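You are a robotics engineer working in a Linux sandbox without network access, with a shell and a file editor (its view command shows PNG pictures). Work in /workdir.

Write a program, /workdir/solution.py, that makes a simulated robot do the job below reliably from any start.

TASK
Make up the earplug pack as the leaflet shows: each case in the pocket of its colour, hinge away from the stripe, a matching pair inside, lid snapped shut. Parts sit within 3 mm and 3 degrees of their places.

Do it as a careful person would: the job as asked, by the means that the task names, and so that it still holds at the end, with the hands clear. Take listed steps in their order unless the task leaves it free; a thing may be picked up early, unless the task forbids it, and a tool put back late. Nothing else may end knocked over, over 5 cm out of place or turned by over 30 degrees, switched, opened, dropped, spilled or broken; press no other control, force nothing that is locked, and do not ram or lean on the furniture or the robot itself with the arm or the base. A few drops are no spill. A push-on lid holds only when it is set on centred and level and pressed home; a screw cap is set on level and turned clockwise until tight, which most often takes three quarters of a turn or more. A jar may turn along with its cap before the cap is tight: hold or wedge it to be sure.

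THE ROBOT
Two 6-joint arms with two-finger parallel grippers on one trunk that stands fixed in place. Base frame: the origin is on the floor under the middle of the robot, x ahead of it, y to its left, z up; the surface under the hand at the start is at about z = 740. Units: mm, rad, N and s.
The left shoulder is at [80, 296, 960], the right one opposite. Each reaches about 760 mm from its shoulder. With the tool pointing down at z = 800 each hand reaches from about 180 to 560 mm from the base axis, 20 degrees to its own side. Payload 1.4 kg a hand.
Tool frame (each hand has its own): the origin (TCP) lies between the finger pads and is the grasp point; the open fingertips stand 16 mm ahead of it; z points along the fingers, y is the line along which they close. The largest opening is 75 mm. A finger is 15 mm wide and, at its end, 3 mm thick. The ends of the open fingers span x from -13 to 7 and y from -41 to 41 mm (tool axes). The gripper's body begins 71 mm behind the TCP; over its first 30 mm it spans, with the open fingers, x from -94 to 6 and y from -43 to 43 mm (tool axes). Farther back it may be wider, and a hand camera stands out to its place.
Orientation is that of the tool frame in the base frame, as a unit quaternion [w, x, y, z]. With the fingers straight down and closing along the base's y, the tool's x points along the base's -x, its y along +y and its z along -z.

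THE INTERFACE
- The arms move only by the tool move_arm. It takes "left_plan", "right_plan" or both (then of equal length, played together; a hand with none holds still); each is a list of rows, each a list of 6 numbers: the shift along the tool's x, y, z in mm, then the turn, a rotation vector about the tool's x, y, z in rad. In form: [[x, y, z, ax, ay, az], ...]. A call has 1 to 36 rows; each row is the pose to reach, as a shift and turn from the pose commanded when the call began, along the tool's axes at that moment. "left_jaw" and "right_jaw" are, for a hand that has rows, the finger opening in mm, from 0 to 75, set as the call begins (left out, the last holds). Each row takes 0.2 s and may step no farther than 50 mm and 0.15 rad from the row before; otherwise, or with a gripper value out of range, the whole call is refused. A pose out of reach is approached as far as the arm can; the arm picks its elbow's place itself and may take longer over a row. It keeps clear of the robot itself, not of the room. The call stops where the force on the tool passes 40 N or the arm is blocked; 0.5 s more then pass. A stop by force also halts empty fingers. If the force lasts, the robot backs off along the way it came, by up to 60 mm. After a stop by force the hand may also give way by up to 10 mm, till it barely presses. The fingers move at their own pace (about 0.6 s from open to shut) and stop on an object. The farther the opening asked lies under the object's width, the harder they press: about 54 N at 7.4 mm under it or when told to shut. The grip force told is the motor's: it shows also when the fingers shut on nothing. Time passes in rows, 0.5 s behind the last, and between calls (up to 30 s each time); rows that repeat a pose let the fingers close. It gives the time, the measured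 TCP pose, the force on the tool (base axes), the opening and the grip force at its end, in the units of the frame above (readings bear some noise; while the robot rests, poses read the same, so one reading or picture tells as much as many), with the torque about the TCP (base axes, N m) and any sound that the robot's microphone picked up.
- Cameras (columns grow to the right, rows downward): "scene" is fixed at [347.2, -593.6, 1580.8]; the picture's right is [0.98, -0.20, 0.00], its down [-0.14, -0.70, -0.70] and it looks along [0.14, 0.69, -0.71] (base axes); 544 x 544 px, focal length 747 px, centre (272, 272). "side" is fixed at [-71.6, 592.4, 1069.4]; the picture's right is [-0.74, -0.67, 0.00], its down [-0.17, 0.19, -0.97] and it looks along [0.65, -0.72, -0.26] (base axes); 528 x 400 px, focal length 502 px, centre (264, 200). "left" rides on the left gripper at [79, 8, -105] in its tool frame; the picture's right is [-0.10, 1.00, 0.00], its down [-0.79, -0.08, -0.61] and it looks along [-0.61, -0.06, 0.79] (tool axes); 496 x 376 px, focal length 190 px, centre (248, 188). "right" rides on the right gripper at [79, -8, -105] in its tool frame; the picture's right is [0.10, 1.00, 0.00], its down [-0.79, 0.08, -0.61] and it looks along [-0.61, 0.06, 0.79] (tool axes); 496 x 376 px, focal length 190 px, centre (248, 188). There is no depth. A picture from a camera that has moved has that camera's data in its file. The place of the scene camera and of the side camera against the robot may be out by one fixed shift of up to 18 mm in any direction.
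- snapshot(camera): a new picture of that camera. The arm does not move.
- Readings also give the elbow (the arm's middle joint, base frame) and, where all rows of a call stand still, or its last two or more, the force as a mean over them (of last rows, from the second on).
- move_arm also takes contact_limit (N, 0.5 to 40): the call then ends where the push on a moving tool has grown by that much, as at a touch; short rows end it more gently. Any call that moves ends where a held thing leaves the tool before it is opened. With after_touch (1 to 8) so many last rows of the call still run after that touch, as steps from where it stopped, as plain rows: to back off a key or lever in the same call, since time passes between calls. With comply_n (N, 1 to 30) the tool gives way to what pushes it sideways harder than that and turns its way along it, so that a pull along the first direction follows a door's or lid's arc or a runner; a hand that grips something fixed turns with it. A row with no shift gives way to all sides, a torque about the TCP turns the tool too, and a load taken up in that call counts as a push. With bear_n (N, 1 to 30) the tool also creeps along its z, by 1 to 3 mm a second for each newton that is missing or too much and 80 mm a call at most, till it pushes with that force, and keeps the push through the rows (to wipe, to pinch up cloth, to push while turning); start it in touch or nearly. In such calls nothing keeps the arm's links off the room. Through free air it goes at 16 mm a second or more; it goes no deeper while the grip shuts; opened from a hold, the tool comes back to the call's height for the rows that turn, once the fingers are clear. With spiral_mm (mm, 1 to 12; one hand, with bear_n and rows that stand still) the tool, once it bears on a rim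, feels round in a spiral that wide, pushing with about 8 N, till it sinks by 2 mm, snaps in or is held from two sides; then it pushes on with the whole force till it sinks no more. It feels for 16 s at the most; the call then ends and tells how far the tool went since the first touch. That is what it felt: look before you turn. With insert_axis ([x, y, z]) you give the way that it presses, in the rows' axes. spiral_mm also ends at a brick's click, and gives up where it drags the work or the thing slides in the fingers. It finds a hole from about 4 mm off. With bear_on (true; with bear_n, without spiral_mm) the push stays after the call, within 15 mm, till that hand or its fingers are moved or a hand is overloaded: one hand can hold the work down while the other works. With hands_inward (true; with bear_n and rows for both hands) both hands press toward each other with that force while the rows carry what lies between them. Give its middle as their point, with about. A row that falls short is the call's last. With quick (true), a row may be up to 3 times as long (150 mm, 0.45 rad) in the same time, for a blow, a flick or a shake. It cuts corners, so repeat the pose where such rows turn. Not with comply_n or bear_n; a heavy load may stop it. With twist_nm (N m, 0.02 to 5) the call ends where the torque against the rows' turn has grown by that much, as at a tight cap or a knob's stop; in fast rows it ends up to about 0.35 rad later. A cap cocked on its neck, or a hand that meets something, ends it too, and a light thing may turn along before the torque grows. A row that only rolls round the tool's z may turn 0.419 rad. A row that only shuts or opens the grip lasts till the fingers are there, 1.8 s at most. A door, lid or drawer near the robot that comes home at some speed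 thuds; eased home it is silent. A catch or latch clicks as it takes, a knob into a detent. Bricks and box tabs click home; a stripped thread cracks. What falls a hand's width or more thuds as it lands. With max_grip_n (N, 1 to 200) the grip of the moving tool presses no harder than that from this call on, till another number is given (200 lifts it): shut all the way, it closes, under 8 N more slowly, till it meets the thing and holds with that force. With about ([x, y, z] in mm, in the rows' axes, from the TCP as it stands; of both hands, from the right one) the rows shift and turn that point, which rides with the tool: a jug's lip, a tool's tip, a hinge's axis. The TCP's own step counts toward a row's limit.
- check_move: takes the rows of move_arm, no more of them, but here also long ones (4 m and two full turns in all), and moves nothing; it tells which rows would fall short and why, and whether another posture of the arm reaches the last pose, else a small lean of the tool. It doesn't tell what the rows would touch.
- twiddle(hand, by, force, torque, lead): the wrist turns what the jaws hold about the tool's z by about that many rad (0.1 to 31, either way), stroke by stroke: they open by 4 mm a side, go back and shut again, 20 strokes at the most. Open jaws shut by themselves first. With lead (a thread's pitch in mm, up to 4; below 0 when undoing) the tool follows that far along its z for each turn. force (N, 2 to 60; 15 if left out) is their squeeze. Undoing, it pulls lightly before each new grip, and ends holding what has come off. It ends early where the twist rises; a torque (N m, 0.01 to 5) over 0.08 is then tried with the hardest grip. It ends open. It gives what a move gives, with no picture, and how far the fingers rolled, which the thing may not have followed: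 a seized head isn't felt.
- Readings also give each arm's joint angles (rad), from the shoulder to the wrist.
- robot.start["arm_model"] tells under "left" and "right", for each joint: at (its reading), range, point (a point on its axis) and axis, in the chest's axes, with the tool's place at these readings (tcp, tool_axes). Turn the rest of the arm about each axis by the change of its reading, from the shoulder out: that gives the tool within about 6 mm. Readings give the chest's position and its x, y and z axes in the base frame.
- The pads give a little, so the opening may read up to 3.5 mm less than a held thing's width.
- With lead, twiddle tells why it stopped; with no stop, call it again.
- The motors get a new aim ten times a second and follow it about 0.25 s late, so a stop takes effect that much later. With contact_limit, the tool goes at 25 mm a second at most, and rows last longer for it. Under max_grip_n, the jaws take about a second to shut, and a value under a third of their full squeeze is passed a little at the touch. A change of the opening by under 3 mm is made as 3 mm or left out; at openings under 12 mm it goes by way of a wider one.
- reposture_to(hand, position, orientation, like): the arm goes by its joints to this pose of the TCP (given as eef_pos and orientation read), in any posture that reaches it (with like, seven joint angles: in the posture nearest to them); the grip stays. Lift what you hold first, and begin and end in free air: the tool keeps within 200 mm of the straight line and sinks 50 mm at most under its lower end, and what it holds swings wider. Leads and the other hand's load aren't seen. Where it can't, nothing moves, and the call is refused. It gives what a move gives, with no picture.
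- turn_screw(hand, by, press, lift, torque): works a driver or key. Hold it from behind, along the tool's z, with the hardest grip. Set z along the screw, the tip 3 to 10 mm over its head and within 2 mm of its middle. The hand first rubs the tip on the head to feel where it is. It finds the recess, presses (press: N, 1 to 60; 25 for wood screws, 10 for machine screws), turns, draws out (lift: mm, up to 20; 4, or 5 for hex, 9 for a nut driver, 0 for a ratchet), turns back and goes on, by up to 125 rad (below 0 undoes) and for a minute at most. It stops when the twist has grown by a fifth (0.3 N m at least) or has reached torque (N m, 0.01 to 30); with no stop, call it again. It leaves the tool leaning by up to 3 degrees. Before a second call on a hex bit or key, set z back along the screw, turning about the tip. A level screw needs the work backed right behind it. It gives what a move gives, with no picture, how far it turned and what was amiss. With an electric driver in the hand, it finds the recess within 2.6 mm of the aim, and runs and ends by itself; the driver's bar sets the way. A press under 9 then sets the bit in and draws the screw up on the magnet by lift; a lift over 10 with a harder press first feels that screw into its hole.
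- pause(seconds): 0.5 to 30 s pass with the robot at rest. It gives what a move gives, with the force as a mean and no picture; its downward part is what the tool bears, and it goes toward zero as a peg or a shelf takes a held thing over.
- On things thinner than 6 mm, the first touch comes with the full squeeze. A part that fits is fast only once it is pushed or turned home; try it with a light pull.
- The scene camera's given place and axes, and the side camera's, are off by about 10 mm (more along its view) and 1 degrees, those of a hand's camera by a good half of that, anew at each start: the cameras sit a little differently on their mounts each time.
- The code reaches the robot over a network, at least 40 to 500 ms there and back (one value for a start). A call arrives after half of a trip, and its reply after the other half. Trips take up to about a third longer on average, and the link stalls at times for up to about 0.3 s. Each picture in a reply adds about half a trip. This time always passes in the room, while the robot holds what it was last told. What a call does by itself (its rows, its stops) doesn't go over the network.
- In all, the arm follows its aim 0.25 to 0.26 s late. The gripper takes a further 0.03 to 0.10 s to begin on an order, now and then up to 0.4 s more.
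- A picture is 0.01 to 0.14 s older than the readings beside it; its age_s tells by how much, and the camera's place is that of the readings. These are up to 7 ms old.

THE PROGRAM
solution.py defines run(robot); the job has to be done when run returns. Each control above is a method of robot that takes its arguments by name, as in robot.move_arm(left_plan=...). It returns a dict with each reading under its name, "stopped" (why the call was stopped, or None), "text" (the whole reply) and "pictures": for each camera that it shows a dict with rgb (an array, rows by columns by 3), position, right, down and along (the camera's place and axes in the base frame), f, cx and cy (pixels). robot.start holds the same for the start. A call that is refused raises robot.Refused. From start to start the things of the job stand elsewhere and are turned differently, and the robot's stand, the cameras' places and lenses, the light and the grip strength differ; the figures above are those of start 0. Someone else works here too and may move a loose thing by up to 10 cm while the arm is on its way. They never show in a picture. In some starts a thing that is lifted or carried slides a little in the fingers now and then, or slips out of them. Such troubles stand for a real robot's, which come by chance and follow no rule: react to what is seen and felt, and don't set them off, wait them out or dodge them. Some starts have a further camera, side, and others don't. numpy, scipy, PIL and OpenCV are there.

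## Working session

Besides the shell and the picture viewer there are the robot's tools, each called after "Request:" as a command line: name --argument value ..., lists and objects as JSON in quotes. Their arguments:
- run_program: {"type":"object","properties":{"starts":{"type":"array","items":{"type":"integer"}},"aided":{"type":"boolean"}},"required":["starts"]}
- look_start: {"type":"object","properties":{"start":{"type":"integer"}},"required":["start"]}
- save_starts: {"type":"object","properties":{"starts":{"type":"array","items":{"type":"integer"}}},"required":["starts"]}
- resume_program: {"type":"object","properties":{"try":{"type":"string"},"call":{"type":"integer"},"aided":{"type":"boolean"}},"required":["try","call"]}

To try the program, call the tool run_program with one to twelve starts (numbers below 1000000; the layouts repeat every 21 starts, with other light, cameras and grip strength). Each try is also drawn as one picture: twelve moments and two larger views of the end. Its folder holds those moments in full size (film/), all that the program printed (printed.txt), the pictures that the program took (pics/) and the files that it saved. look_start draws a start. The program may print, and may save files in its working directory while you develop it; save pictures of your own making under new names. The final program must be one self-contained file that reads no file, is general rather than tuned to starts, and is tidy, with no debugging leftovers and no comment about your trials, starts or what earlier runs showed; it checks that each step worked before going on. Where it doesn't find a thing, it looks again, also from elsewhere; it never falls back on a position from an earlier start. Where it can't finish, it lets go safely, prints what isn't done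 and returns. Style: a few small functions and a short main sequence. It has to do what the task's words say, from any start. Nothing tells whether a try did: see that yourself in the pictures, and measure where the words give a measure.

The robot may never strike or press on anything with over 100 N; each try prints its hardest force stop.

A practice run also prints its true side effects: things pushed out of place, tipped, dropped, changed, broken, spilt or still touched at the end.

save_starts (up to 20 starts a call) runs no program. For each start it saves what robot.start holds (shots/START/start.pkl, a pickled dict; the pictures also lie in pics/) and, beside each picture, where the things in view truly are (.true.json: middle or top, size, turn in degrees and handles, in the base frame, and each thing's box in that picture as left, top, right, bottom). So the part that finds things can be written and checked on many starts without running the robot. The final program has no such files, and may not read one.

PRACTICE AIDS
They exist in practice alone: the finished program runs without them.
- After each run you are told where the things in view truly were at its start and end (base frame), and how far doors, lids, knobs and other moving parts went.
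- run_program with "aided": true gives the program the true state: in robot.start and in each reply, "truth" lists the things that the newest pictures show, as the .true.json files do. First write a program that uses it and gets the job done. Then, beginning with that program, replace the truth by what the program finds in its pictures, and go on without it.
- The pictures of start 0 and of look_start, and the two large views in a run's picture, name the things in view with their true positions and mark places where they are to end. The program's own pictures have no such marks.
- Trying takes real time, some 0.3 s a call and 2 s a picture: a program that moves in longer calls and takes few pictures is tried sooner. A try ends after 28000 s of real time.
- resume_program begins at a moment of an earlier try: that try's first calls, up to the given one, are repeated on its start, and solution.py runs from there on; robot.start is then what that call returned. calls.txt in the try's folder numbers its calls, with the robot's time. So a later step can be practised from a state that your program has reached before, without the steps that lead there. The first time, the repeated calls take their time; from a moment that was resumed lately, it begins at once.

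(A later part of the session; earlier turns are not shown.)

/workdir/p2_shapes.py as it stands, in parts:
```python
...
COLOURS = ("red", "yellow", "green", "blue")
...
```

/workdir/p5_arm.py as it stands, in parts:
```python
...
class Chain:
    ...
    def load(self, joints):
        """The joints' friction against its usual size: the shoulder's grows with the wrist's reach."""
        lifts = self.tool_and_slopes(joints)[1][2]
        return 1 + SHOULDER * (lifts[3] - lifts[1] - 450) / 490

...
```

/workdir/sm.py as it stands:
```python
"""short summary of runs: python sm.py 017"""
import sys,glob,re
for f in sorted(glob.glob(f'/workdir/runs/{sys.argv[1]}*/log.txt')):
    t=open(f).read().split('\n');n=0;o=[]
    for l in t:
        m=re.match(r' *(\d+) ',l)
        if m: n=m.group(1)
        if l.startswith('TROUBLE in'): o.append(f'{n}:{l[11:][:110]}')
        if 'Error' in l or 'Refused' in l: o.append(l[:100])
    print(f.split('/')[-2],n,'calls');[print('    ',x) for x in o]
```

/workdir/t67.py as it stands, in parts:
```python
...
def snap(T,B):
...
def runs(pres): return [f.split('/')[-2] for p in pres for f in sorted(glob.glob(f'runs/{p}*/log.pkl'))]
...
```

```bash
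cd /workdir && mkdir -p old/v7 && cp p1_geom.py p2_shapes.py p3_view.py p4_find.py p5_arm.py p6_hand.py p7_task.py hooks.py old/v7/ && cat p6_hand.py p7_task.py
```

```text
# ---------------------------------------------------------------- picking, placing and shutting

TRAVEL, OVER_LIDS = 45.0, 64.0  # the fingertips' height on the way, and where they cross an open lid
HOVER = 10.0  # how far above its place a thing is lined up
OVER_RIM = 16.2  # the height at which fingers let plugs go: they have no room to open inside a case
LID_REACH = 37.7  # from a hinge to the fingers that touch the free edge of its lid


@dataclass
class Grip:
    """A way to hold a thing."""
    width: float  # the opening that the fingers read on it
    ready: float  # the opening on the way down to it
    release: float  # the opening that lets it go
    squeeze: float
    leeway: tuple  # how far from their place the fingertips may be
    pose: np.ndarray = None  # of the fingertips, on the thing


@dataclass
class Landing:
    """How a thing is lowered into its place."""
    fit: tuple  # how far from over its place it may be when it is lowered
    twist: float  # and by how many degrees it may be turned
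    sink: float  # how far it is steered beyond its place
    leeway: tuple  # how far from its place it may be let go


INTO_POCKET = Landing((1.0, 0.7, 3), 1.5, 2, (2.2, 2.0, 2.1))
ONTO_BOARD = Landing((1.0, 1.0, 3), 1.5, 0, (1.2, 1.6, 1.4))
INTO_CASE = Landing((0.9, 0.7, 3), 0.8, -0.2, (1.2, 0.9, 0.9))
GRIPS = {"case": Grip(34.3, 47, 44, 15, (2.5, 1.2, 0.9)), "wall": Grip(1.0, 15, 12, 10, (2.0, 1.5, 0.9)),
         "plug": Grip(10.7, 21, 14, 10, (1.8, 1.2, 0.8)), "pair": Grip(21.8, 39, 24.8, 10, (1.5, 1.0, 0.7))}


def grips(thing, by_wall=False):
    """The ways to hold a thing, the best first: across it, and on demand by one wall of a case."""
    spots = [(thing.kind, (0, 0, 6.5) if thing.kind == "case" else (0, 0, -0.8), 0)]
    if by_wall and thing.kind == "case":
        spots += [("wall", (-16.7, 0, 6.5), np.pi / 2), ("wall", (0, 16.7, 6.5), 0), ("wall", (0, -16.7, 6.5), 0)]
    for (name, middle, heading), flip, lean in product(spots, (0, np.pi), np.radians([28, 33, 38, 43, 15, 5])):
        yield replace(GRIPS[name], pose=flat_pose(*middle, heading + flip) @ pose((-3, 0, 0), hand_axes(lean)))


def clearance(scene, thing, points):
    """How far points keep from all but one thing, on their way straight down."""
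    bodies = [FIXTURE[part] for part in (TRAY_PART, *STAND_PARTS)]
    bodies += [apply(other.pose, other.corners())[part] for other in scene.known(but=thing) for part in other.parts()]
    gaps = [-cv2.pointPolygonTest(cv2.convexHull(body[:, :2].astype(np.float32)), (x, y), True)
            for body in bodies for x, y, z in points if z < body[:, 2].max()]
    return min(gaps + list(LEAFLET_FOOT + LEAFLET_SLOPE * points[:, 2] - points[:, 0]))


def free_grips(scene, thing, places, room, by_wall=False):
    """The grips for which the open hand has room when the thing lies at these places."""
    for grip in grips(thing, by_wall):
        hand = np.vstack(both_fingers(FINGER, grip.ready) + (PALM, HAND_CAMERA)) - FINGERTIP
        if all(clearance(scene, thing, apply(place @ grip.pose, hand)) > room for place in places):
            yield grip


def weights_for(leeway, heading=0.0, swing=np.zeros(6), twist=1.5):
    """Weighs a change of pose by its leeway, as it will stand after a swing has undone its height."""
    shear = np.eye(6) - np.outer(swing * [1, 1, 0, 1, 1, 1], np.eye(6)[2])
    return np.kron(np.eye(2), turn([0, 0, -heading])) @ shear / np.array([*leeway, *np.radians([2.5, 3, twist])])[:, None]


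def rise(arm, height=TRAVEL):
    if arm.tips[2, 3] < height - 8:
        arm.go(at_height(arm.tips, height), pace=10)


def travel(arm, target, height=TRAVEL, **options):
    """Rises, then goes over to a pose above the target."""
    rise(arm)
    arm.go(at_height(target, height), **options)


def settle(arm, aim, weights):
    """Corrects the hand until it is where aim(), which looks anew each time, wants it."""
    for tries in range(10):
        change = difference(aim(), arm.tips)
        if np.abs(weights @ change).max() < 1 + 0.1 * tries:
            return
        arm.nudge(change, weights)
    raise Trouble(f"the {arm.side} hand doesn't get to its place")


def holds(arm, grip):
    return abs(arm.opening - grip.width) < 2.5


def pick(arm, thing, grip):
    """Grips a thing. Gives the grip as it has turned out."""
    def aim():
        view = arm.look()
        if thing.kind == "case":
            seen, match = fit_lying(view, thing)
            if match < 0.45:
                raise Trouble(f"the {thing} isn't where it was")
            thing.pose = seen.pose
        return thing.pose @ grip.pose

    travel(arm, thing.pose @ grip.pose, opening=grip.ready)
    before = thing.pose
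    sight(arm.look(), thing, arm.scene)
    change = difference(thing.pose, before)
    if thing.lost or thing.on_lid or np.linalg.norm(change[:3]) > 6 or abs(change[5]) > 0.3:
        thing.lost = True
        raise Trouble(f"the {thing} isn't where it was")
    arm.go(shifted(thing.pose @ grip.pose, [0, 0, 1]), pace=8)
    settle(arm, aim, weights_for(grip.leeway, yaw_of(arm.tips)))
    square = flat_pose(*grip.pose[:3, 3], yaw_of(grip.pose))
    offset = inverse(thing.pose @ square) @ arm.tips
    arm.set_fingers(0, rows=6, max_grip_n=grip.squeeze)
    thing.spots = np.clip(thing.spots, -PLUG_RADIUS, PLUG_RADIUS)
    if not holds(arm, grip):
        arm.set_fingers(grip.ready)
        raise Trouble(f"the fingers missed the {thing}")
    return replace(grip, pose=square @ pose(offset[:3, 3] * [1, 0, 1], hand_axes(np.arctan2(offset[0, 2], -offset[2, 2]))))


def look_at_held(arm, thing, grip):
    """Looks how a thing lies in the fingers, in case that it has slid. Gives their pose on it."""
    thing.pose = arm.tips @ inverse(grip.pose)
    view = arm.look()
    if not holds(arm, grip):
        raise Trouble(f"the {thing} has slipped out")
    thing.pose = arm.tips @ inverse(grip.pose)
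    if thing.kind == "case" or thing.pose[0, 3] < -30:
        twist = 0.02 if thing.kind == "case" else 0.003
        thing.pose = fit_thing([view], thing, [0.15, 0.3, 1.0, 0.003, 0.02, twist, 0.005])[0].pose
    return inverse(thing.pose) @ arm.tips


def let_go(arm, thing, grip, place):
    arm.set_fingers(grip.release)
    thing.pose = place
    arm.lower(-8)
    rise(arm)


def set_down(arm, thing, grip, place):
    """Sets a held thing down on the bare board."""
    target = place @ grip.pose
    travel(arm, target)
    with suppress(Trouble):
        look_at_held(arm, thing, grip)
    arm.go(shifted(target, [0, 0, 5]), pace=8)
    arm.lower(arm.tips[2, 3] - target[2, 3])
    let_go(arm, thing, grip, place)


def land(arm, thing, grip, aim, landing):
    """Lines a held thing up over its place and lowers it, till the fingertips are at aim(hold)."""
    def above():
        return shifted(moved_by(aim(look_at_held(arm, thing, grip)), swing * (HOVER - 2)), [0, 0, 2])

    swing = arm.swing(arm.joints_for(aim(grip.pose), arm.joints)[0])
    travel(arm, moved_by(aim(grip.pose), swing * HOVER))
    for tries in range(8):
        leeway = np.array(landing.leeway) * (1 + 0.08 * tries)
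        arm.go(above(), pace=8)
        settle(arm, above, weights_for(landing.fit, swing=swing, twist=landing.twist))
        gap = arm.tips[2, 3] - aim(inverse(thing.pose) @ arm.tips)[2, 3]
        for _ in range(3):
            arm.lower(gap + landing.sink)
            *aside, gap = -difference(aim(look_at_held(arm, thing, grip)), arm.tips)[:3]
            if gap < leeway[2]:
                break
        if np.all(np.abs([*aside, gap]) < leeway):
            return
    raise Trouble(f"the {thing} doesn't go down into its place")


def put(arm, thing, grip, goal):
    """Puts a held thing at goal(): a case into its pocket, or plugs onto the board or into a case."""
    if thing.kind == "case":
        land(arm, thing, grip, lambda hold: goal() @ hold, INTO_POCKET)
        arm.press((-3.5, 0, 0))  # takes up the play now, or shutting the lid would jolt the plugs
    elif goal()[2, 3] < TRAY_TOP:
        land(arm, thing, grip, lambda hold: goal() @ hold, ONTO_BOARD)
    else:
        travel(arm, flat_pose(-45, goal()[1, 3], 0) @ grip.pose)
        grip = replace(grip, pose=look_at_held(arm, thing, grip))
        land(arm, thing, grip, lambda hold: at_height(goal() @ hold, OVER_RIM), INTO_CASE)
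    let_go(arm, thing, grip, goal())


def rock_back(arm, case):
    """Brings a case that lies on its lid back onto its base, by drawing its raised wall down."""
    arm.look()
    for point in ((8, 0, 30), (8, 0, 18), (-24, 0, 16)):
        arm.go(pose(apply(case.pose, point), arm.tips[:3, :3]), pace=4)
    case.on_lid = False
    rise(arm)


def lid_path(case, lean):
    """Poses for the fingers, whose near edges push a lid's free edge up and towards its hinge.

    Pushed so, the case stays down in its pocket. Once the lid lies along the fingers, their tips
    carry it on round until it is flat."""
    outward = np.exp(1j * lean)
    run_up = LID_REACH * np.exp(1j * (np.pi - LID_OPEN)) + outward * np.array([7 - 19j, 6 - 16j, 4.5 - 13j, 2.5 - 9.5j, -5.5j, -3 - 1.5j])
    sweep = (LID_REACH - 3.5) * np.exp(1j * np.linspace(np.radians(39), lean + np.radians(81), 14)) - 2
    tips = np.append(run_up, sweep) - 10j * outward
    carry_on = abs(tips[-1] + 2) * np.exp(1j * np.linspace(np.angle(tips[-1] + 2), np.radians(162), 8)[1:]) - 2
    return [case.pose @ pose(HINGE + (tip.real, 0, tip.imag), hand_axes(lean)) for tip in np.append(tips, carry_on)]


def shut_lid(arm, path):
    """Swings a lid over and, without letting it spring back, presses it home till it clicks."""
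    def aim():
        arm.look()
        return path[0]

    rise(arm, OVER_LIDS + 3)
    travel(arm, path[0], OVER_LIDS, opening=14)
    with suppress(Trouble):
        arm.look()
    arm.go(shifted(path[0], [1, 0, 10]), pace=8)
    arm.go(aim(), pace=4)
    settle(arm, aim, weights_for((2, 2, 2)))
    clicks = arm.clicks
    arm.trace(path[1:], touching=True)
    for force in (7, 11, 16, 22):
        if arm.clicks == clicks and arm.tips[2, 3] > 19:
            arm.press((0, 0, -force))
    arm.lower(-8)
    arm.go(shifted(arm.tips, [-8, 0, 28]), pace=8)


# ---------------------------------------------------------------- the job

PLUG_SLOT = 6.75  # from the middle of a case to each of its plugs
LAID_OUT = ((0, 9.3, 0), (0, -9.3, 0))  # two plugs on the board, with room for a finger between them
LOOKOUTS = [(x, y, 100) for x in (40, -35, -130) for y in (210, 70, -70, -210)]
RESTING_PLACES = [(-55, 0), (-35, 0), (-35, 84), (-35, -84), (-35, 165), (-35, -165)]


def park(arm):
    if not arm.parked:
        rise(arm)
        arm.go(inverse(arm.board) @ pose((340, 330 * arm.sign, 930), hand_axes(np.radians(10))), pace=25)
        arm.parked = True


def overview(arm, y=130, **options):
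    arm.go(inverse(arm.board) @ pose((470, y * arm.sign, 890), hand_axes(np.radians(12))), **options)


def take_turn(arms, arm):
    """Clears the other arm away, and makes sure that this one knows where the board is."""
    for other in arms:
        if other is not arm:
            park(other)
    for y in (130, 210, 50):
        if not arm.sees_board:
            rise(arm)
            overview(arm, y, opening=45)
            with suppress(Trouble):
                arm.find_mount()
                arm.find_board()
    if not arm.sees_board:
        raise Trouble("the board isn't to be seen")
    return arm


def nearest_first(arms, place):
    return sorted(arms, key=lambda arm: -arm.sign * apply(arm.board, place)[1])


def go_over(arms, place, leans=(12, 20, 28, 35)):
    """Takes fingertips to a place: those of the arm that is out if it can, as steeply as it can."""
    for arm, lean in product(sorted(nearest_first(arms, place), key=lambda arm: arm.parked), leans):
        target = pose(place, hand_axes(np.radians(lean)))
        if arm.reaches(target, 0.62):
            travel(take_turn(arms, arm), target, place[2], opening=14)
            return arm
    raise Trouble("no arm reaches that far")


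def survey(arms, arm):
    """Has an arm look over its half of the board."""
    travel(take_turn(arms, arm), pose((-35, 140 * arm.sign, 0), hand_axes(np.radians(16))), 110)
    view = arm.look()
    arm.scene.pocket_ys.update(stripes_in(view))
    for thing in arm.scene.things:
        if thing.lost:
            sight(view, thing, arm.scene)


def search(arms, thing):
    """Looks for a thing from beside where it last was, then from one place after another."""
    x, y, _ = thing.pose[:3, 3]
    beside = (np.clip(x - 20, -130, 40), y - np.copysign(100, y), 55)
    thing.lost = True
    for place in [beside] + sorted(LOOKOUTS, key=lambda place: np.hypot(place[0] - x, place[1] - y)):
        with suppress(Trouble):
            if sight(go_over(arms, place).look(), thing, arms[0].scene):
                return
    raise Trouble(f"the {thing} isn't to be seen")


def find_pocket(arms, colour):
    for y in POCKET_YS:
        if colour not in arms[0].scene.pocket_ys:
            arms[0].scene.pocket_ys.update(stripes_in(go_over(arms, (-10, y, 70)).look()))
    if colour not in arms[0].scene.pocket_ys:
        raise Trouble(f"the {colour} stripe isn't to be seen")


def resting_place(scene, thing, yaw=0.0):
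    """A free place on the board where a thing can be set down and gripped anew."""
    places = [flat_pose(x, y, rest_height(thing.kind, x, y), yaw) for x, y in RESTING_PLACES]
    outline = thing.corners() * {"case": 1, "plug": [1.5, 3, 1], "pair": [1.5, 1.8, 1]}[thing.kind] - [0, 0, 6]
    return max(places, key=lambda place: min(clearance(scene, thing, apply(place, outline)), 7))


def carriers(arms, choices, start, end, elbow):
    """The arms and grips that reach from one pose of a thing to another, the best first."""
    for grip, arm in product(choices, nearest_first(arms, (start[:3, 3] + end[:3, 3]) / 2)):
        if all(arm.reaches(at_height(place @ grip.pose, z), elbow) for place in (end, start) for z in (5, TRAVEL)):
            yield arm, grip


def plan(arms, thing, goal):
    """An arm and a grip for a thing, and a stop on the way if they can't bring it right to its goal."""
    scene = arms[0].scene
    stops = [resting_place(scene, thing, yaw) for yaw in np.radians([0, 90, -90])]
    for room, elbow, one_stop in ((3, 0.85, True), (3, 0.62, True), (0, 0.45, True), (0, 0.45, False), (-99, 0.45, False)):
        for arm, grip in carriers(arms, free_grips(scene, thing, [thing.pose], room), thing.pose, goal, elbow):
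            return arm, grip, None
        for stop in stops:
            if not one_stop or any(carriers(arms, free_grips(scene, thing, [stop], room), stop, goal, elbow)):
                choices = free_grips(scene, thing, [thing.pose, stop], room, by_wall=True)
                for arm, grip in carriers(arms, choices, thing.pose, stop, elbow):
                    return arm, grip, stop
    thing.lost = True
    raise Trouble(f"no arm reaches the {thing}")


def plan_lid(arms, case):
    """An arm and a path for shutting a lid, with the hand as steep as the arm's reach allows."""
    for elbow, lean, arm in product((0.8, 0.6, 0.4), (30, 34, 38, 42, 46), nearest_first(arms, case.pose[:3, 3])):
        path = lid_path(case, np.radians(lean))
        if arm.reaches(at_height(path[0], OVER_LIDS), elbow):
            return take_turn(arms, arm), path
    raise Trouble(f"no arm reaches the lid of the {case}")


def carry(arm, thing, grip, goal, stop):
    """Picks a thing and puts it at its goal or at a stop. If that fails, it is set down on the board."""
    grip = pick(arm, thing, grip)
    try:
        if stop is None:
            put(arm, thing, grip, goal)
        else:
            set_down(arm, thing, grip, stop)
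    except Trouble:
        thing.pose, thing.lost = arm.tips @ inverse(grip.pose), not holds(arm, grip)
        if not thing.lost:
            set_down(arm, thing, grip, resting_place(arm.scene, thing))
        raise


def bring(arms, thing, goal):
    """Brings a thing to goal(), by way of stops on the board where one grip can't do it. Gives the last arm."""
    for _ in range(4):
        if thing.lost or thing.on_lid:
            search(arms, thing)
        if thing.on_lid:
            rock_back(go_over(arms, apply(thing.pose, (8, 0, 55)), (35, 43)), thing)
        arm, grip, stop = plan(arms, thing, goal())
        carry(take_turn(arms, arm), thing, grip, goal, stop)
        if stop is None:
            return arm
    raise Trouble(f"the {thing} can't be turned to fit")


def inspect(arms, case):
    """Looks from two sides whether a case sits in its pocket, and whether its lid is shut."""
    scene = arms[0].scene
    views = [go_over(arms, (10, scene.pocket_ys[case.colour] + aside, 55)).look() for aside in (45, -45)]
    pocket = scene.pocket(case.colour)
    fits = [fit_thing(views, replace(case, pose=pocket, lid=lid), [2, 2, 2, 0.05, 0.05, 0.05, 0.02]) for lid in (0, LID_OPEN)]
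    shut = fits[0][1] > fits[1][1] + 0.18
    seen, share = fits[0 if shut else 1]
    limits = [3.5, 2.5, 3.5, 0.08, 0.12, 0.042 if shut else 0.07]
    case.placed = share > 0.5 and np.all(np.abs(difference(seen.pose, pocket)) < limits)
    case.pose, case.lost = pocket, not case.placed
    if share > 0.5:
        case.lid = 0.0 if shut else LID_OPEN


def count_plugs(arms, colour):
    """Looks into a case, and notes the plugs that lie in it."""
    scene = arms[0].scene
    view, case = go_over(arms, (50, scene.pocket_ys[colour], 55)).look(), scene.cases[colour]
    if fit_lying(view, replace(case, pose=scene.pocket(colour)))[1] < 0.45:
        case.placed, case.lost = False, True
        raise Trouble(f"the {case} has left its pocket")
    ys = plugs_in(view, scene.pocket(colour))
    for number, plug in enumerate(scene.plugs[colour]):
        plug.lost, plug.placed = (plug.lost or plug.placed) and number >= len(ys), number < len(ys)
        if plug.placed:
            plug.pose = scene.pocket(colour) @ pose((0, ys[number], CASE_FLOOR + PLUG_RADIUS))


def place_in_case(scene, colour):
    """Where plugs go in their case: a pair in its middle, a second plug on the side that is free."""
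    pocket, first = scene.pocket(colour), scene.plugs[colour][0]
    taken = (inverse(pocket) @ first.pose)[1, 3]
    y = -np.copysign(np.clip(2 * PLUG_SLOT + 1.5 - abs(taken), PLUG_SLOT, 9), taken) if first.placed else 0
    return pocket @ pose((0.5, y, CASE_FLOOR + PLUG_RADIUS))


def pair_up(arms, pair):
    """Lays the two plugs of a colour side by side on the board, to be gripped as one."""
    scene = arms[0].scene
    plugs = scene.plugs[pair.colour]
    pair.spots = LAID_OUT
    place = resting_place(scene, pair)
    for plug, spot in zip(plugs, LAID_OUT):
        for leeway in (2.0, 3.0, None):
            if not leeway:
                raise Trouble(f"a {plug} doesn't stay where it is laid")
            sight(bring(arms, plug, lambda: place @ pose(spot)).look(), plug, scene)
            miss = np.abs(difference(plug.pose, place @ pose(spot)))
            if not plug.lost and miss[0] < leeway and miss[1] < 5.5 and miss[5] < 0.25:
                break
    pair.pose = flat_pose(*np.mean([plug.pose[:3, 3] for plug in plugs], axis=0))
    pair.spots = [plug.pose[:3, 3] - pair.pose[:3, 3] for plug in plugs]
    pair.lost, plugs[0].lost, plugs[1].lost = False, True, True


def seat_case(arms, colour):
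    scene = arms[0].scene
    case = scene.cases[colour]
    if not case.placed:
        find_pocket(arms, colour)
        bring(arms, case, lambda: scene.pocket(colour))
        inspect(arms, case)
        if case.placed and case.lid and scene.plugs[colour][0].placed:
            count_plugs(arms, colour)
    if not case.placed:
        raise Trouble(f"the {case} doesn't sit in its pocket")


def fill_case(arms, colour):
    scene = arms[0].scene
    pair, (first, second) = scene.pairs[colour], scene.plugs[colour]
    seat_case(arms, colour)
    if first.lost or second.lost:
        count_plugs(arms, colour)
    if not second.placed:
        if pair.lost and not first.placed:
            pair_up(arms, pair)
        load = second if first.placed else pair
        bring(arms, load, lambda: place_in_case(scene, colour))
        load.lost = True
        count_plugs(arms, colour)
    if not second.placed:
        raise Trouble(f"the {colour} case lacks a plug")


def shut_case(arms, colour):
    case = arms[0].scene.cases[colour]
    fill_case(arms, colour)
    if case.lid:
        case.pose = arms[0].scene.pocket(colour)
        try:
            shut_lid(*plan_lid(arms, case))
        finally:
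            inspect(arms, case)
    if case.lid or not case.placed:
        raise Trouble(f"the {case} isn't shut in its pocket")


def confirm_case(arms, colour):
    inspect(arms, arms[0].scene.cases[colour])
    shut_case(arms, colour)


def attempt(step, arms, subject, tries=6):
    """Repeats a step until it has worked. Gives what was last amiss if it never does."""
    for _ in range(tries):
        try:
            return step(arms, subject)
        except (Trouble, arms[0].robot.Refused) as trouble:
            amiss = str(trouble)
    return amiss


def run(robot):
    scene = Scene()
    arms = [Arm(robot, "left", scene), Arm(robot, "right", scene)]
    for arm in arms:
        attempt(survey, arms, arm)
    amiss = {}
    for step, colour in product((seat_case, fill_case, shut_case, confirm_case), COLOURS):
        amiss[colour] = attempt(step, arms, colour, 2 if amiss.get(colour) else 6)
    for arm in arms:
        attempt(lambda _, subject: park(subject), arms, arm)
    for colour in COLOURS:
        print(f"The {colour} case is not done: {amiss[colour]}." if amiss[colour] else f"The {colour} case is done.")
```

```bash
cd /workdir && cat p1_geom.py p2_shapes.py p5_arm.py; cat t69.py; python sm.py 047
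```

```text
"""Makes up the earplug pack: cases into their pockets, a pair of plugs into each, lids shut."""
from contextlib import suppress
from copy import copy
from dataclasses import dataclass, replace
from itertools import product

import cv2
import numpy as np
from scipy.spatial.transform import Rotation

cv2.setNumThreads(1)

# ---------------------------------------------------------------- poses (4 x 4 matrices, mm)


def turn(vector):
    return Rotation.from_rotvec(vector).as_matrix()


def turn_vector(matrix):
    return Rotation.from_matrix(matrix[:3, :3]).as_rotvec()


def pose(position=(0, 0, 0), axes=np.eye(3)):
    result = np.eye(4)
    result[:3, :3], result[:3, 3] = axes, position
    return result


def step_pose(step):
    """The pose that a shift and a rotation vector lead to."""
    return pose(step[:3], turn(step[3:6]))


def flat_pose(x, y, z, yaw=0.0):
    return pose((x, y, z), turn([0, 0, yaw]))


def inverse(frame):
    return pose(-frame[:3, :3].T @ frame[:3, 3], frame[:3, :3].T)


def apply(frame, points):
    return np.asarray(points, float) @ frame[:3, :3].T + frame[:3, 3]


def shifted(frame, shift):
    return pose(frame[:3, 3] + shift, frame[:3, :3])


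def at_height(frame, z):
    return shifted(frame, [0, 0, z - frame[2, 3]])


def yaw_of(frame):
    """The heading of a frame, judged by its y axis."""
    return np.arctan2(-frame[0, 1], frame[1, 1])


def hand_axes(lean, yaw=0.0, roll=0.0):
    """Fingers down and closing along y, leant outward, rolled about x and turned about z."""
    return turn([0, 0, yaw]) @ turn([roll, 0, 0]) @ turn([0, -lean, 0]) @ np.diag([-1.0, 1, -1])



# ---------------------------------------------------------------- shapes
# The board's frame has its origin in the middle of the board's top, with x towards the leaflet.
# A case has its origin under its middle and its hinge at +x; a plug has its tip at +x.

COLOURS = ("red", "yellow", "green", "blue")
BOARD_HEIGHT, TABLE = 751.0, -11.0
BOARD_HALF = np.array([109.3, 278.9])
TRAY_X, TRAY_HALF, TRAY_TOP = 30.0, np.array([33.25, 114.2]), 7.8
POCKET_X, POCKET_YS, POCKET_FLOOR = 35.0, (82.5, 27.5, -27.5, -82.5), 3.5
STRIPE_X = 5.9
LEAFLET_FOOT, LEAFLET_SLOPE = 135.0, 0.65
STANDS = np.array([(-72.0, side * (60.0 + 48 * k)) for side in (1, -1) for k in range(4)])
STAND_TOP, PLUG_ON_STAND, PLUG_RADIUS = 10.9, 14.5, 5.55
CASE_HALF, CASE_HEIGHT, CASE_FLOOR, LID_DEPTH = 17.5, 10.3, 2.4, 5.7
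HINGE = np.array([17.9, 0, CASE_HEIGHT])
LID_OPEN = np.radians(146.8)
ON_LID = pose((CASE_HALF, 0, 0), turn([0, np.radians(36), 0])) @ pose((-CASE_HALF, 0, 0))  # an open case can rock over


def oblong(half_x, half_y, z, pieces=(1, 1)):
    """The corners of a level rectangle, clockwise from above, with its sides cut into pieces."""
    ends = np.array([(-half_x, -half_y, z), (-half_x, half_y, z), (half_x, half_y, z), (half_x, -half_y, z)])
    return np.vstack([np.linspace(ends[k - 1], ends[k], pieces[(k + 1) % 2], endpoint=False) for k in range(4)])


def rounded_square(half, radius, z):
    angles = np.radians([90 * quarter + 30 * k for quarter in range(4) for k in range(4)])
    centres = (half - radius) * np.repeat([(1, 1), (-1, 1), (-1, -1), (1, -1)], 4, axis=0)
    return np.column_stack([centres + radius * np.column_stack([np.cos(angles), np.sin(angles)]), np.full(16, z)])


def fixture_shape():
    """The board, tray, stripes and plug stands: corners, edges, what lies inside those, stands."""
    loops = [(oblong(*BOARD_HALF, 0, (14, 6)) - [0.4, 0, 0], "wood"),
             (oblong(*TRAY_HALF, TRAY_TOP, (6, 2)) + [TRAY_X, 0, 0], "white")]
    loops += [(oblong(4.97, 16.95, TRAY_TOP + 0.1) + [STRIPE_X, y, 0], "paint") for y in POCKET_YS]
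    corners, edges, inside = [], [], []
    for loop, material in loops:
        numbers = len(corners) + np.arange(len(loop))
        edges += zip(numbers, np.roll(numbers, -1))
        inside += [material] * len(loop)
        corners += list(loop)
    stands = len(corners) + np.arange(8 * len(STANDS)).reshape(-1, 8)
    for x, y in STANDS:
        corners += list(np.vstack([oblong(6.8, 9.3, z) for z in (0, STAND_TOP)]) + [x - 2.6, y, 0])
    return np.array(corners), np.array(edges), np.array(inside), stands


FIXTURE, FIXTURE_EDGES, FIXTURE_INSIDE, STAND_PARTS = fixture_shape()
TRAY_PART = np.unique(FIXTURE_EDGES[FIXTURE_INSIDE != "wood"])

# The coloured core of a case (its rims are nearly clear), then the lines where its light floors end.
CASE_BODY = np.vstack([rounded_square(16.9, 6.4, 1.5), rounded_square(15.6, 4.6, 11.3),
                       [(-17.5, -11, 10.25), (-17.5, 11, 10.25), (16.2, 9, 2), (16.2, -9, 2)]])
CASE_LID = np.vstack([rounded_square(17.1, 6.6, CASE_HEIGHT), rounded_square(17.1, 7.2, CASE_HEIGHT + 4.8),
                      [(-15.85, 9, CASE_HEIGHT + 5.5), (-15.85, -9, CASE_HEIGHT + 5.5)]])
CASE_LINES = np.array([(32, 33), (34, 35), (68, 69)])
PLUG = np.array([(x, radius * np.cos(angle), radius * np.sin(angle)) for angle in np.arange(16) * np.pi / 8
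                 for x, radius in ((-12.1, 4.4), (-10.5, 5.9), (-3.5, 5.6), (2.1, 5.3), (9.2, 4.3), (10.9, 2.9))])

# A finger's outline in the tool's frame: down its outer edge, over the tip and up its far edge.
FINGER = np.array([(6, 15.8, -32), (6, 11.6, -22), (6, 7.4, -12), (6, 5.3, -1), (6, 4.0, 6), (6, 2.8, 13), (6, 1.95, 16),
                   (6, 0, 16), (-5.2, 0, 16), (-10.8, 0, 10), (-17.1, 0, 3), (-22.5, 0, -5), (-37.5, 0, -28)]) + [0, 0.4, 0]
FINGER_ROOT = np.array([(6, 0, -12), (6, 7.8, -12), (-27, 0, -12), (6, 27, -55), (6, 0, -55), (-60, 0, -55)])
PALM = np.array([(x, y, z) for x in (-94, 6) for y in (-65, 65) for z in (-50, -75)])
HAND_CAMERA = np.array([(94, y, z) for y in (-20, 0, 20) for z in (-92, -118)])
FINGERTIP = np.array([6.0, 0, 16])


def both_fingers(corners, opening):
    finger = corners + [0, opening / 2, 0]
    return finger * [1, -1, 1], finger[::-1]


@dataclass(eq=False)
class Thing:
    """A case, a plug or a pair of plugs, and its pose on the board."""
    kind: str
    colour: str
    pose: np.ndarray
    lid: float = LID_OPEN
    on_lid: bool = False
    lost: bool = False
    placed: bool = False
    spots: tuple = ((0, 0, 0),)  # where its plugs lie

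    def __str__(self):
        return f"{self.colour} {self.kind}"

    def parts(self):
        return [np.arange(32), np.arange(36, 68)] if self.kind == "case" else np.arange(96 * len(self.spots)).reshape(-1, 96)

    def corners(self, lid_change=0.0):
        if self.kind != "case":
            return np.vstack([PLUG + spot for spot in self.spots])
        corners = np.vstack([CASE_BODY, (CASE_LID - HINGE) @ turn([0, self.lid + lid_change, 0]).T + HINGE])
        return apply(ON_LID, corners) if self.on_lid else corners


class Scene:
    """What is known of the board: its things, its pockets' colours, and how its tray has shifted."""

    def __init__(self):
        self.cases = {colour: Thing("case", colour, pose(), lost=True) for colour in COLOURS}
        self.plugs = {colour: [Thing("plug", colour, pose(), lost=True) for _ in range(2)] for colour in COLOURS}
        self.pairs = {colour: Thing("pair", colour, pose(), lost=True) for colour in COLOURS}
        self.things = list(self.cases.values()) + sum(self.plugs.values(), [])
        self.pocket_ys, self.tray = {}, pose()

    def known(self, but=None):
        return [thing for thing in (*self.things, *self.pairs.values()) if not thing.lost and thing is not but]

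    def pocket(self, colour):
        return self.tray @ flat_pose(POCKET_X, self.pocket_ys[colour], POCKET_FLOOR)


# ---------------------------------------------------------------- the arms

JOINTS = [0, 1, 3, 4, 5, 6]
# How far each joint trails its command, when turning backward and forward.
FRICTION = np.array([(6.8, 32.5, 16, 15.5, 12, 11.5), (7.4, 25, 13, 13.5, 14, 12)]) * 1e-3
SCATTER = np.array([2, 4.5, 9, 5.5, 2, 2]) * 1e-3  # how far from its goal a joint that has moved comes to rest
STIFFNESS = np.array([80, 80, 80, 20, 20, 10]) * 1e3  # N mm per rad
SHOULDER = np.eye(6)[1]
JOINT_DOUBT, BOARD_DOUBT = [0.015, 0.02, 0.02, 0.05, 0.05, 0.05], [30, 30, 8, 0.015, 0.015, 0.06]


class Trouble(Exception):
    """A step did not work out."""


def difference(target, frame):
    """The shift and the rotation vector that lead from a frame to a target."""
    return np.append(target[:3, 3] - frame[:3, 3], turn_vector(target[:3, :3] @ frame[:3, :3].T))


def moved_by(frame, change):
    return pose(frame[:3, 3] + change[:3], turn(change[3:]) @ frame[:3, :3])


class Chain:
    """An arm's kinematics in the base frame."""

    def __init__(self, model, chest):
        self.home, self.limits = np.array(model["at"])[JOINTS], np.array(model["range"])[JOINTS]
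        self.limits[2, 0] = 0.3
        self.points = np.array(model["point"])[JOINTS] + chest
        self.axes = np.array(model["axis"])[JOINTS]
        self.axes /= np.linalg.norm(self.axes, axis=1, keepdims=True)
        self.end = pose(np.add(model["tcp"], chest), Rotation.from_matrix(np.transpose(model["tool_axes"])).as_matrix())

    def tool(self, joints):
        return self.tool_and_slopes(joints)[0]

    def tool_and_slopes(self, joints):
        frame, axes, points = np.eye(4), [], []
        for axis, point, rotation in zip(self.axes, self.points, turn(self.axes * (joints - self.home)[:, None])):
            axes.append(frame[:3, :3] @ axis), points.append(apply(frame, point))
            frame = frame @ pose(point - rotation @ point, rotation)
        tool = frame @ self.end
        return tool, np.hstack([np.cross(axes, tool[:3, 3] - points), axes]).T

    def load(self, joints):
        """The joints' friction against its usual size: the shoulder's grows with the wrist's reach."""
        lifts = self.tool_and_slopes(joints)[1][2]
        return 1 + SHOULDER * (lifts[3] - lifts[1] - 450) / 490

    def solve(self, target, joints):
        """The joint angles for a pose, sought from the given ones, and how far they miss it."""
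        weights = np.array([1, 1, 1, 200, 200, 200.0])
        for _ in range(30):
            tool, slopes = self.tool_and_slopes(joints)
            miss, slopes = difference(target, tool) * weights, slopes * weights[:, None]
            if np.linalg.norm(miss) < 0.02:
                break
            step = np.linalg.solve(slopes.T @ slopes + 4 * np.eye(6), slopes.T @ miss)
            joints = np.clip(joints + step * min(1, 0.4 / np.abs(step).max()), *self.limits.T)
        return joints, np.linalg.norm(miss)


class Arm:
    """One arm, steered by where its fingertips truly are on the board.

    A Kalman filter learns the errors of the joint readings and of the board's pose from each
    picture of the hand's camera."""

    def __init__(self, robot, side, scene):
        self.robot, self.side, self.scene, self.reading = robot, side, scene, robot.start
        self.friction, self.gains = FRICTION.copy(), np.ones(3)
        self.parked, self.sees_board, self.clicks = False, False, 0
        self.sign = 1 if side == "left" else -1
        self.chain = Chain(robot.start["arm_model"][side], robot.start["chest position"])
        self.aim = self.chain.tool(self.joints)
        camera = View(robot.start["pictures"][side]).camera
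        self.mount, self.tool_from_camera = inverse(self.aim) @ camera, apply(inverse(camera), robot.start[side + "_eef_pos"])
        self.board, self.errors, self.residue = np.eye(4), np.zeros(12), np.zeros(6)
        self.doubt = np.diag(JOINT_DOUBT + BOARD_DOUBT) ** 2

    @property
    def joints(self):
        return np.array(self.reading[self.side + "_joint angles"])[JOINTS]

    @property
    def opening(self):
        return self.reading[self.side + "_gripper_width"]

    @property
    def tips(self):
        """The frame between the fingertips' lowest corners, on the board."""
        return moved_by(self.tips_for(self.joints, self.errors), self.residue)

    def tips_for(self, joints, errors):
        return inverse(self.board @ step_pose(errors[6:])) @ self.chain.tool(joints + errors[:6]) @ pose(FINGERTIP)

    def joints_for(self, tips, near):
        tool = self.board @ step_pose(self.errors[6:]) @ moved_by(tips, -self.residue) @ pose(-FINGERTIP)
        joints, miss = self.chain.solve(tool, near + self.errors[:6])
        return joints - self.errors[:6], miss

    def slopes(self, joints):
        """How the fingertips' frame shifts and turns with each joint."""
        here = self.tips_for(joints, self.errors)
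        return np.column_stack([difference(self.tips_for(joints + nudge, self.errors), here) for nudge in np.eye(6) * 1e-4]) * 1e4

    def reaches(self, tips, straightest_elbow):
        if abs(yaw_of(tips)) > 2.3:
            return False
        joints, miss = self.joints_for(tips, np.array([0, 0.6, 1.5, 0.7, 1.57, 0]))
        room = np.minimum(joints - self.chain.limits[:, 0], self.chain.limits[:, 1] - joints)
        return miss < 0.5 and room.min() > 0.05 and joints[2] > straightest_elbow

    def note(self, reading):
        self.reading = reading
        self.clicks += "click" in str(reading.get("heard"))

    def play(self, commands, opening=None, **options):
        """Sends rows of joint commands, as the poses that they stand for."""
        poses = [self.aim]
        for command in commands:
            last, target = poses[-1], self.chain.tool(np.clip(command, *self.chain.limits.T))
            change = difference(target, last)
            count = int(max(np.linalg.norm(change[:3]) / 48, np.linalg.norm(change[3:]) / 0.145)) + 1
            poses += [moved_by(last, change * (k + 1) / count) for k in range(count)]
        if opening is not None:
            options[self.side + "_jaw"] = float(np.clip(opening, 0, 75))
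        for first in range(1, len(poses), 36):
            rows = poses[first:first + 36]
            steps = [inverse(self.aim) @ target for target in rows]
            options[self.side + "_plan"] = [[*step[:3, 3], *turn_vector(step)] for step in steps]
            self.parked = False
            self.note(self.robot.move_arm(**options))
            self.aim = self.chain.tool(self.joints) if self.reading["stopped"] else rows[-1]
            if self.reading["stopped"]:
                raise Trouble(f"the {self.side} arm stopped: {self.reading['stopped']}")

    def follow(self, path, touching=False, **options):
        """Runs along joint angles, leading each moving joint by what friction holds it back."""
        path = np.vstack([self.joints, path])
        ways = np.clip(np.diff(path, axis=0) / 0.0003, -1, 1)
        lead = ways * np.where(ways > 0, self.friction[1], self.friction[0]) * [self.chain.load(joints) for joints in path[1:]]
        rows = path[1:] + lead
        self.play([path[0] + 0.8 * lead[0], *rows, rows[-1], rows[-1], path[-1]], **options)
        short = np.clip((path[-1] - self.joints) * ways[-1], -0.008, 0.008) * (np.abs(ways[-1]) == 1) * (not touching)
        self.friction[(ways[-1] > 0) * 1, np.arange(6)] += 0.35 * short
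        self.friction = np.clip(self.friction, 0.6 * FRICTION, 1.5 * FRICTION)

    def trace(self, poses, **options):
        """Takes the fingertips through poses that lie close together."""
        joints, path = self.joints, []
        for target in poses:
            joints, miss = self.joints_for(target, joints)
            path.append(joints)
        if miss > 3:
            raise Trouble(f"the {self.side} arm can't reach there")
        self.follow(path, **options)

    def go(self, target, pace=20.0, **options):
        """Takes the fingertips to a pose along a straight line, at about pace mm a row."""
        change = difference(target, self.tips)
        count = int(np.clip(max(np.linalg.norm(change[:3]) / pace, np.linalg.norm(change[3:]) / 0.05) + 1, 2, 32))
        shares = (1 - np.cos(np.linspace(0, np.pi, count + 1)[1:])) / 2
        self.trace([moved_by(self.tips, change * share) for share in shares], **options)

    def nudge(self, change, weights):
        """Makes a small change of pose with just those joints whose scatter is worth it."""
        slopes, wanted = weights @ self.slopes(self.joints), weights @ change
        choices = []
        for used in list(product((0, 1), repeat=6))[1:]:
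            part = slopes * used
            step = np.linalg.solve(part.T @ part + 400 * np.eye(6), part.T @ wanted)
            choices.append((np.sum((wanted - part @ step) ** 2) + 0.4 * np.sum((SCATTER * part) ** 2), step))
        step = min(choices, key=lambda choice: choice[0])[1]
        self.follow(self.joints + np.outer([0.5, 1], step))

    def swing(self, joints):
        """How the fingertips' frame changes with each millimetre that the shoulder alone raises it."""
        change = self.slopes(joints) @ SHOULDER
        return change / change[2]

    def lower(self, depth):
        """Lowers the fingertips by the shoulder alone, so that the other joints add no scatter."""
        step = -depth * SHOULDER / (self.slopes(self.joints)[2] @ SHOULDER)
        count = int(abs(depth) / 3) + 1
        self.follow(self.joints + np.outer(np.arange(1, count + 1) / count, step), touching=True)

    def press(self, force):
        """Pushes with a force (along the board's axes) on what the fingertips touch, then eases off."""
        strain = np.array(force) @ self.slopes(self.joints)[:3] / STIFFNESS
        self.play(self.joints + np.outer([0.25, 0.5, 0.7, 0.85, 1, 1, 1, 0.7, 0.35, 0], strain))

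    def set_fingers(self, opening, rows=3, **options):
        self.play([self.joints] * rows, opening, **options)

    def snapshot(self):
        """Takes a picture that goes with the readings: where the arm has crept on, both are taken anew."""
        for _ in range(3):
            view = View(self.robot.snapshot(camera=self.side)["pictures"][self.side], self.gains)
            read = np.array(self.reading[self.side + "_eef_pos"])
            if np.linalg.norm(apply(view.camera, self.tool_from_camera) - read) < 1.8:
                break
            self.note(self.robot.pause(seconds=0.5))
            if np.linalg.norm(self.reading[self.side + "_eef_pos"] - read) < 0.6:
                break
        return view

    def camera_for(self, errors):
        return self.tips_for(self.joints, errors) @ pose(-FINGERTIP) @ self.mount

    def find_mount(self):
        """Finds the camera's place on the hand from the fingers, seen at two openings."""
        shots = [(self.snapshot(), self.opening)]
        self.set_fingers(75)
        mount, share = fit_mount(self.mount, shots + [(self.snapshot(), self.opening)])
        if share < 0.4:
            raise Trouble(f"the {self.side} camera doesn't find the fingers")
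        self.mount = mount

    def find_board(self):
        """Finds the board afresh, wherever it lies in the camera's view."""
        self.board, self.errors[6:], self.residue = np.eye(4), 0, np.zeros(6)
        self.doubt = np.diag(JOINT_DOUBT + BOARD_DOUBT) ** 2
        view = self.snapshot()
        hide_hand(view, self.mount, self.opening)
        view.camera = self.camera_for(self.errors)
        self.board = rough_board_pose(view)
        self.gains = self.gains * white_balance(self.look(view))

    def look(self, view=None):
        """Takes a picture and finds the hand's place from it. Gives it, placed on the board."""
        view = view or self.snapshot()
        hide_hand(view, self.mount, self.opening)
        view.camera = self.camera_for(self.errors)
        steps = [inverse(view.camera) @ self.camera_for(self.errors + nudge) for nudge in np.eye(12) * 1e-4]
        slopes = np.array([[*step[:3, 3], *turn_vector(step)] for step in steps]).T * 1e4
        passing = slopes[:, :6] @ slopes[:, :6].T * 1.2e-3 ** 2 + np.diag([0.4, 0.4, 0.4, 0.002, 0.002, 0.002]) ** 2
        root = np.linalg.cholesky(slopes @ self.doubt @ slopes.T + passing)
        doubt = 3 * np.linalg.norm(root * np.array([1.5, 1.5, 0.5, 190, 190, 100])[:, None]) / np.sqrt(2)
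        numbers, share, remaining = fit_camera(with_things_hidden(view, self.scene.known()), self.scene.tray, root, doubt)
        self.sees_board = share > 0.3
        if not self.sees_board:
            raise Trouble(f"the {self.side} camera doesn't find the board")
        self.scene.tray = self.scene.tray @ tray_step(numbers[6:])
        numbers, remaining = numbers[:6], remaining[:6, :6]
        gain = self.doubt @ slopes.T @ np.linalg.inv(root).T
        self.errors = self.errors + gain @ numbers
        self.doubt = self.doubt - gain @ (np.eye(6) - remaining) @ gain.T + np.diag([4e-4] * 6 + [0.1] * 3 + [0] * 3) ** 2
        view.camera = view.camera @ step_pose(root @ numbers)
        self.residue = difference(view.camera @ inverse(self.mount) @ pose(FINGERTIP), self.tips_for(self.joints, self.errors))
        return view
from t67 import *
for run in runs(sys.argv[1:])[:3]:
    L=load(run);M=marks(run);B=[np.array(u['centre']) for d in L for u in d.get('truth') or [] if u['name']=='earplug board'][0]
    for n0,w in M:
        if w[0]!='PLAN_LID': continue
        k=COLOURS.index(w[1]);o=[]
        for d in [d for d in L if 'peek' in d and d['n']>n0][:7]:
            T=d['truth'];c=[u for u in T if u['name']=='tinted case' and abs(u['centre'][1]-B[1]-POCKET_YS[k])<5];l=[u for u in T if u['name']==w[1]+' case lid']
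            h=np.array(l[0]['pivot'])-B if l else np.zeros(3);t=d['tips'][:3,3]-h
            o.append(f"{d['peek'][:4]} L{l[0]['now'] if l else -1:.0f} h{h[0]:.0f},{h[2]:.0f} t{c[0]['tilt'] if c else '?'} f{t[0]:.0f},{t[2]:.0f}")
            if d['peek']=='left': break
        print(run[-4:],k,' | '.join(o[1:-2]))
047_start1071 804 calls
     48:pick the yellow case isn't where it was
     51:pick the yellow case isn't where it was
047_start1072 655 calls
047_start1073 654 calls
     388:pick the blue pair isn't where it was
047_start1074 604 calls
047_start1075 596 calls
047_start1076 718 calls
047_start1077 673 calls
     19:pick the red case isn't where it was
047_start1078 616 calls
047_start1079 665 calls
047_start1080 639 calls
```

```bash
cd /workdir && cat > t70.py <<'E'
from t67 import *
from collections import defaultdict
R=defaultdict(list);rel=[]
for run in runs(sys.argv[1:]):
    L=load(run);B=[np.array(u['centre']) for d in L for u in d.get('truth') or [] if u['name']=='earplug board'][0]
    P=[d for d in L if 'peek' in d and 'name' in d]
    first=set()
    for a,b in zip(P,P[1:]):
        if a['peek']=='before' and b['peek']=='after':
            k=a['k'];sa,sb=snap(a['truth'],B),snap(b['truth'],B)
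            l=[u for u in b['truth'] if u['name']==COLOURS[k]+' case lid']
            la=[u for u in a['truth'] if u['name']==COLOURS[k]+' case lid']
            if k not in sa or k not in sb: R[a['name']].append(None);continue
            if k not in first: first.add(k);rel.append(np.c_[sa[k][:,:2]-sa['c',k][:2],sa[k][:,2:]])
            R[a['name']].append(dict(a=sa[k],b=sb[k],ca=sa['c',k],cb=sb['c',k],lid=l[0]['now'] if l else -1,lid0=la[0]['now'] if la else -1,run=run,k=k))
rel=np.array(rel);print('first state x',rel[:,:,0].mean(),rel[:,:,0].std(),'y',rel[:,:,1].mean(0),rel[:,:,1].std(0),'yaw',rel[:,:,2].mean(),rel[:,:,2].std(),'rolled',(rel[:,:,3]>20).sum(),len(rel))
for n in sorted(R):
    X=[x for x in R[n] if x];miss=[x for x in X if x['lid']>100];Y=[x for x in X if x['lid']<=100]
    d=np.array([x['b']-x['a'] for x in Y]);dc=np.array([x['cb']-x['ca'] for x in Y])
    roll=np.abs(d[:,:,3])>15;ok=~roll
    dy=d[:,:,1]-dc[:,1:2];dx=d[:,:,0]-dc[:,0:1]
    print(n,len(R[n]),'none',len(R[n])-len(X),'miss',len(miss),'lid %.0f±%.0f'%(np.mean([x['lid'] for x in Y]),np.std([x['lid'] for x in Y])),'lid0 %.0f'%np.mean([x['lid0'] for x in Y]),'rolls',roll.sum(),'of',roll.size,'dyaw %.2f±%.2f'%(d[:,:,2][ok].mean(),d[:,:,2][ok].std()),'dx %.2f±%.2f'%(dx[ok].mean(),dx[ok].std()),'dy %.2f±%.2f'%(dy[ok].mean(),dy[ok].std()),'|dy|>2',(np.abs(dy)>2).sum(),'case',dc.mean(0).round(2),dc.std(0).round(2))
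E
python t70.py 047
```

```text
first state x 0.425 1.1155155758661552 y [ 6.08 -6.75] [0.79 1.68] yaw 0.8375 1.4785444700785975 rolled 11 40
A 30 none 0 miss 0 lid 27±6 lid0 146 rolls 2 of 60 dyaw 0.12±0.59 dx 0.10±0.30 dy 0.07±0.61 |dy|>2 2 case [-0.23  0.    0.03] [0.5  0.52 0.31]
B 30 none 0 miss 1 lid 27±6 lid0 146 rolls 3 of 58 dyaw 0.55±0.85 dx 0.00±0.38 dy -0.09±0.61 |dy|>2 2 case [-0.14  0.1   0.  ] [0.43 0.55 0.45]
C 30 none 0 miss 0 lid 28±6 lid0 146 rolls 1 of 60 dyaw 0.44±0.85 dx -0.05±0.34 dy -0.08±0.65 |dy|>2 0 case [-0.13  0.    0.  ] [0.34 0.58 0.37]
D 30 none 0 miss 0 lid 25±5 lid0 145 rolls 2 of 60 dyaw 0.24±0.60 dx 0.00±0.26 dy -0.10±0.51 |dy|>2 2 case [-0.17  0.    0.  ] [0.52 0.45 0.37]
E 30 none 0 miss 1 lid 29±5 lid0 146 rolls 0 of 58 dyaw 0.33±0.82 dx -0.03±0.45 dy -0.09±0.47 |dy|>2 0 case [-0.14  0.03  0.03] [0.43 0.32 0.18]
F 30 none 0 miss 0 lid 28±5 lid0 145 rolls 3 of 60 dyaw 0.26±0.69 dx 0.00±0.26 dy 0.02±0.51 |dy|>2 2 case [-0.13  0.07  0.07] [0.43 0.44 0.36]
G 30 none 0 miss 0 lid 28±5 lid0 146 rolls 0 of 60 dyaw 0.35±0.75 dx 0.03±0.26 dy -0.18±0.59 |dy|>2 0 case [-0.1   0.07 -0.03] [0.4  0.51 0.41]
H 30 none 0 miss 0 lid 24±6 lid0 145 rolls 3 of 60 dyaw -0.26±1.30 dx -0.21±0.52 dy 0.12±0.59 |dy|>2 1 case [ 0.   -0.13 -0.37] [0.26 0.76 0.55]
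```

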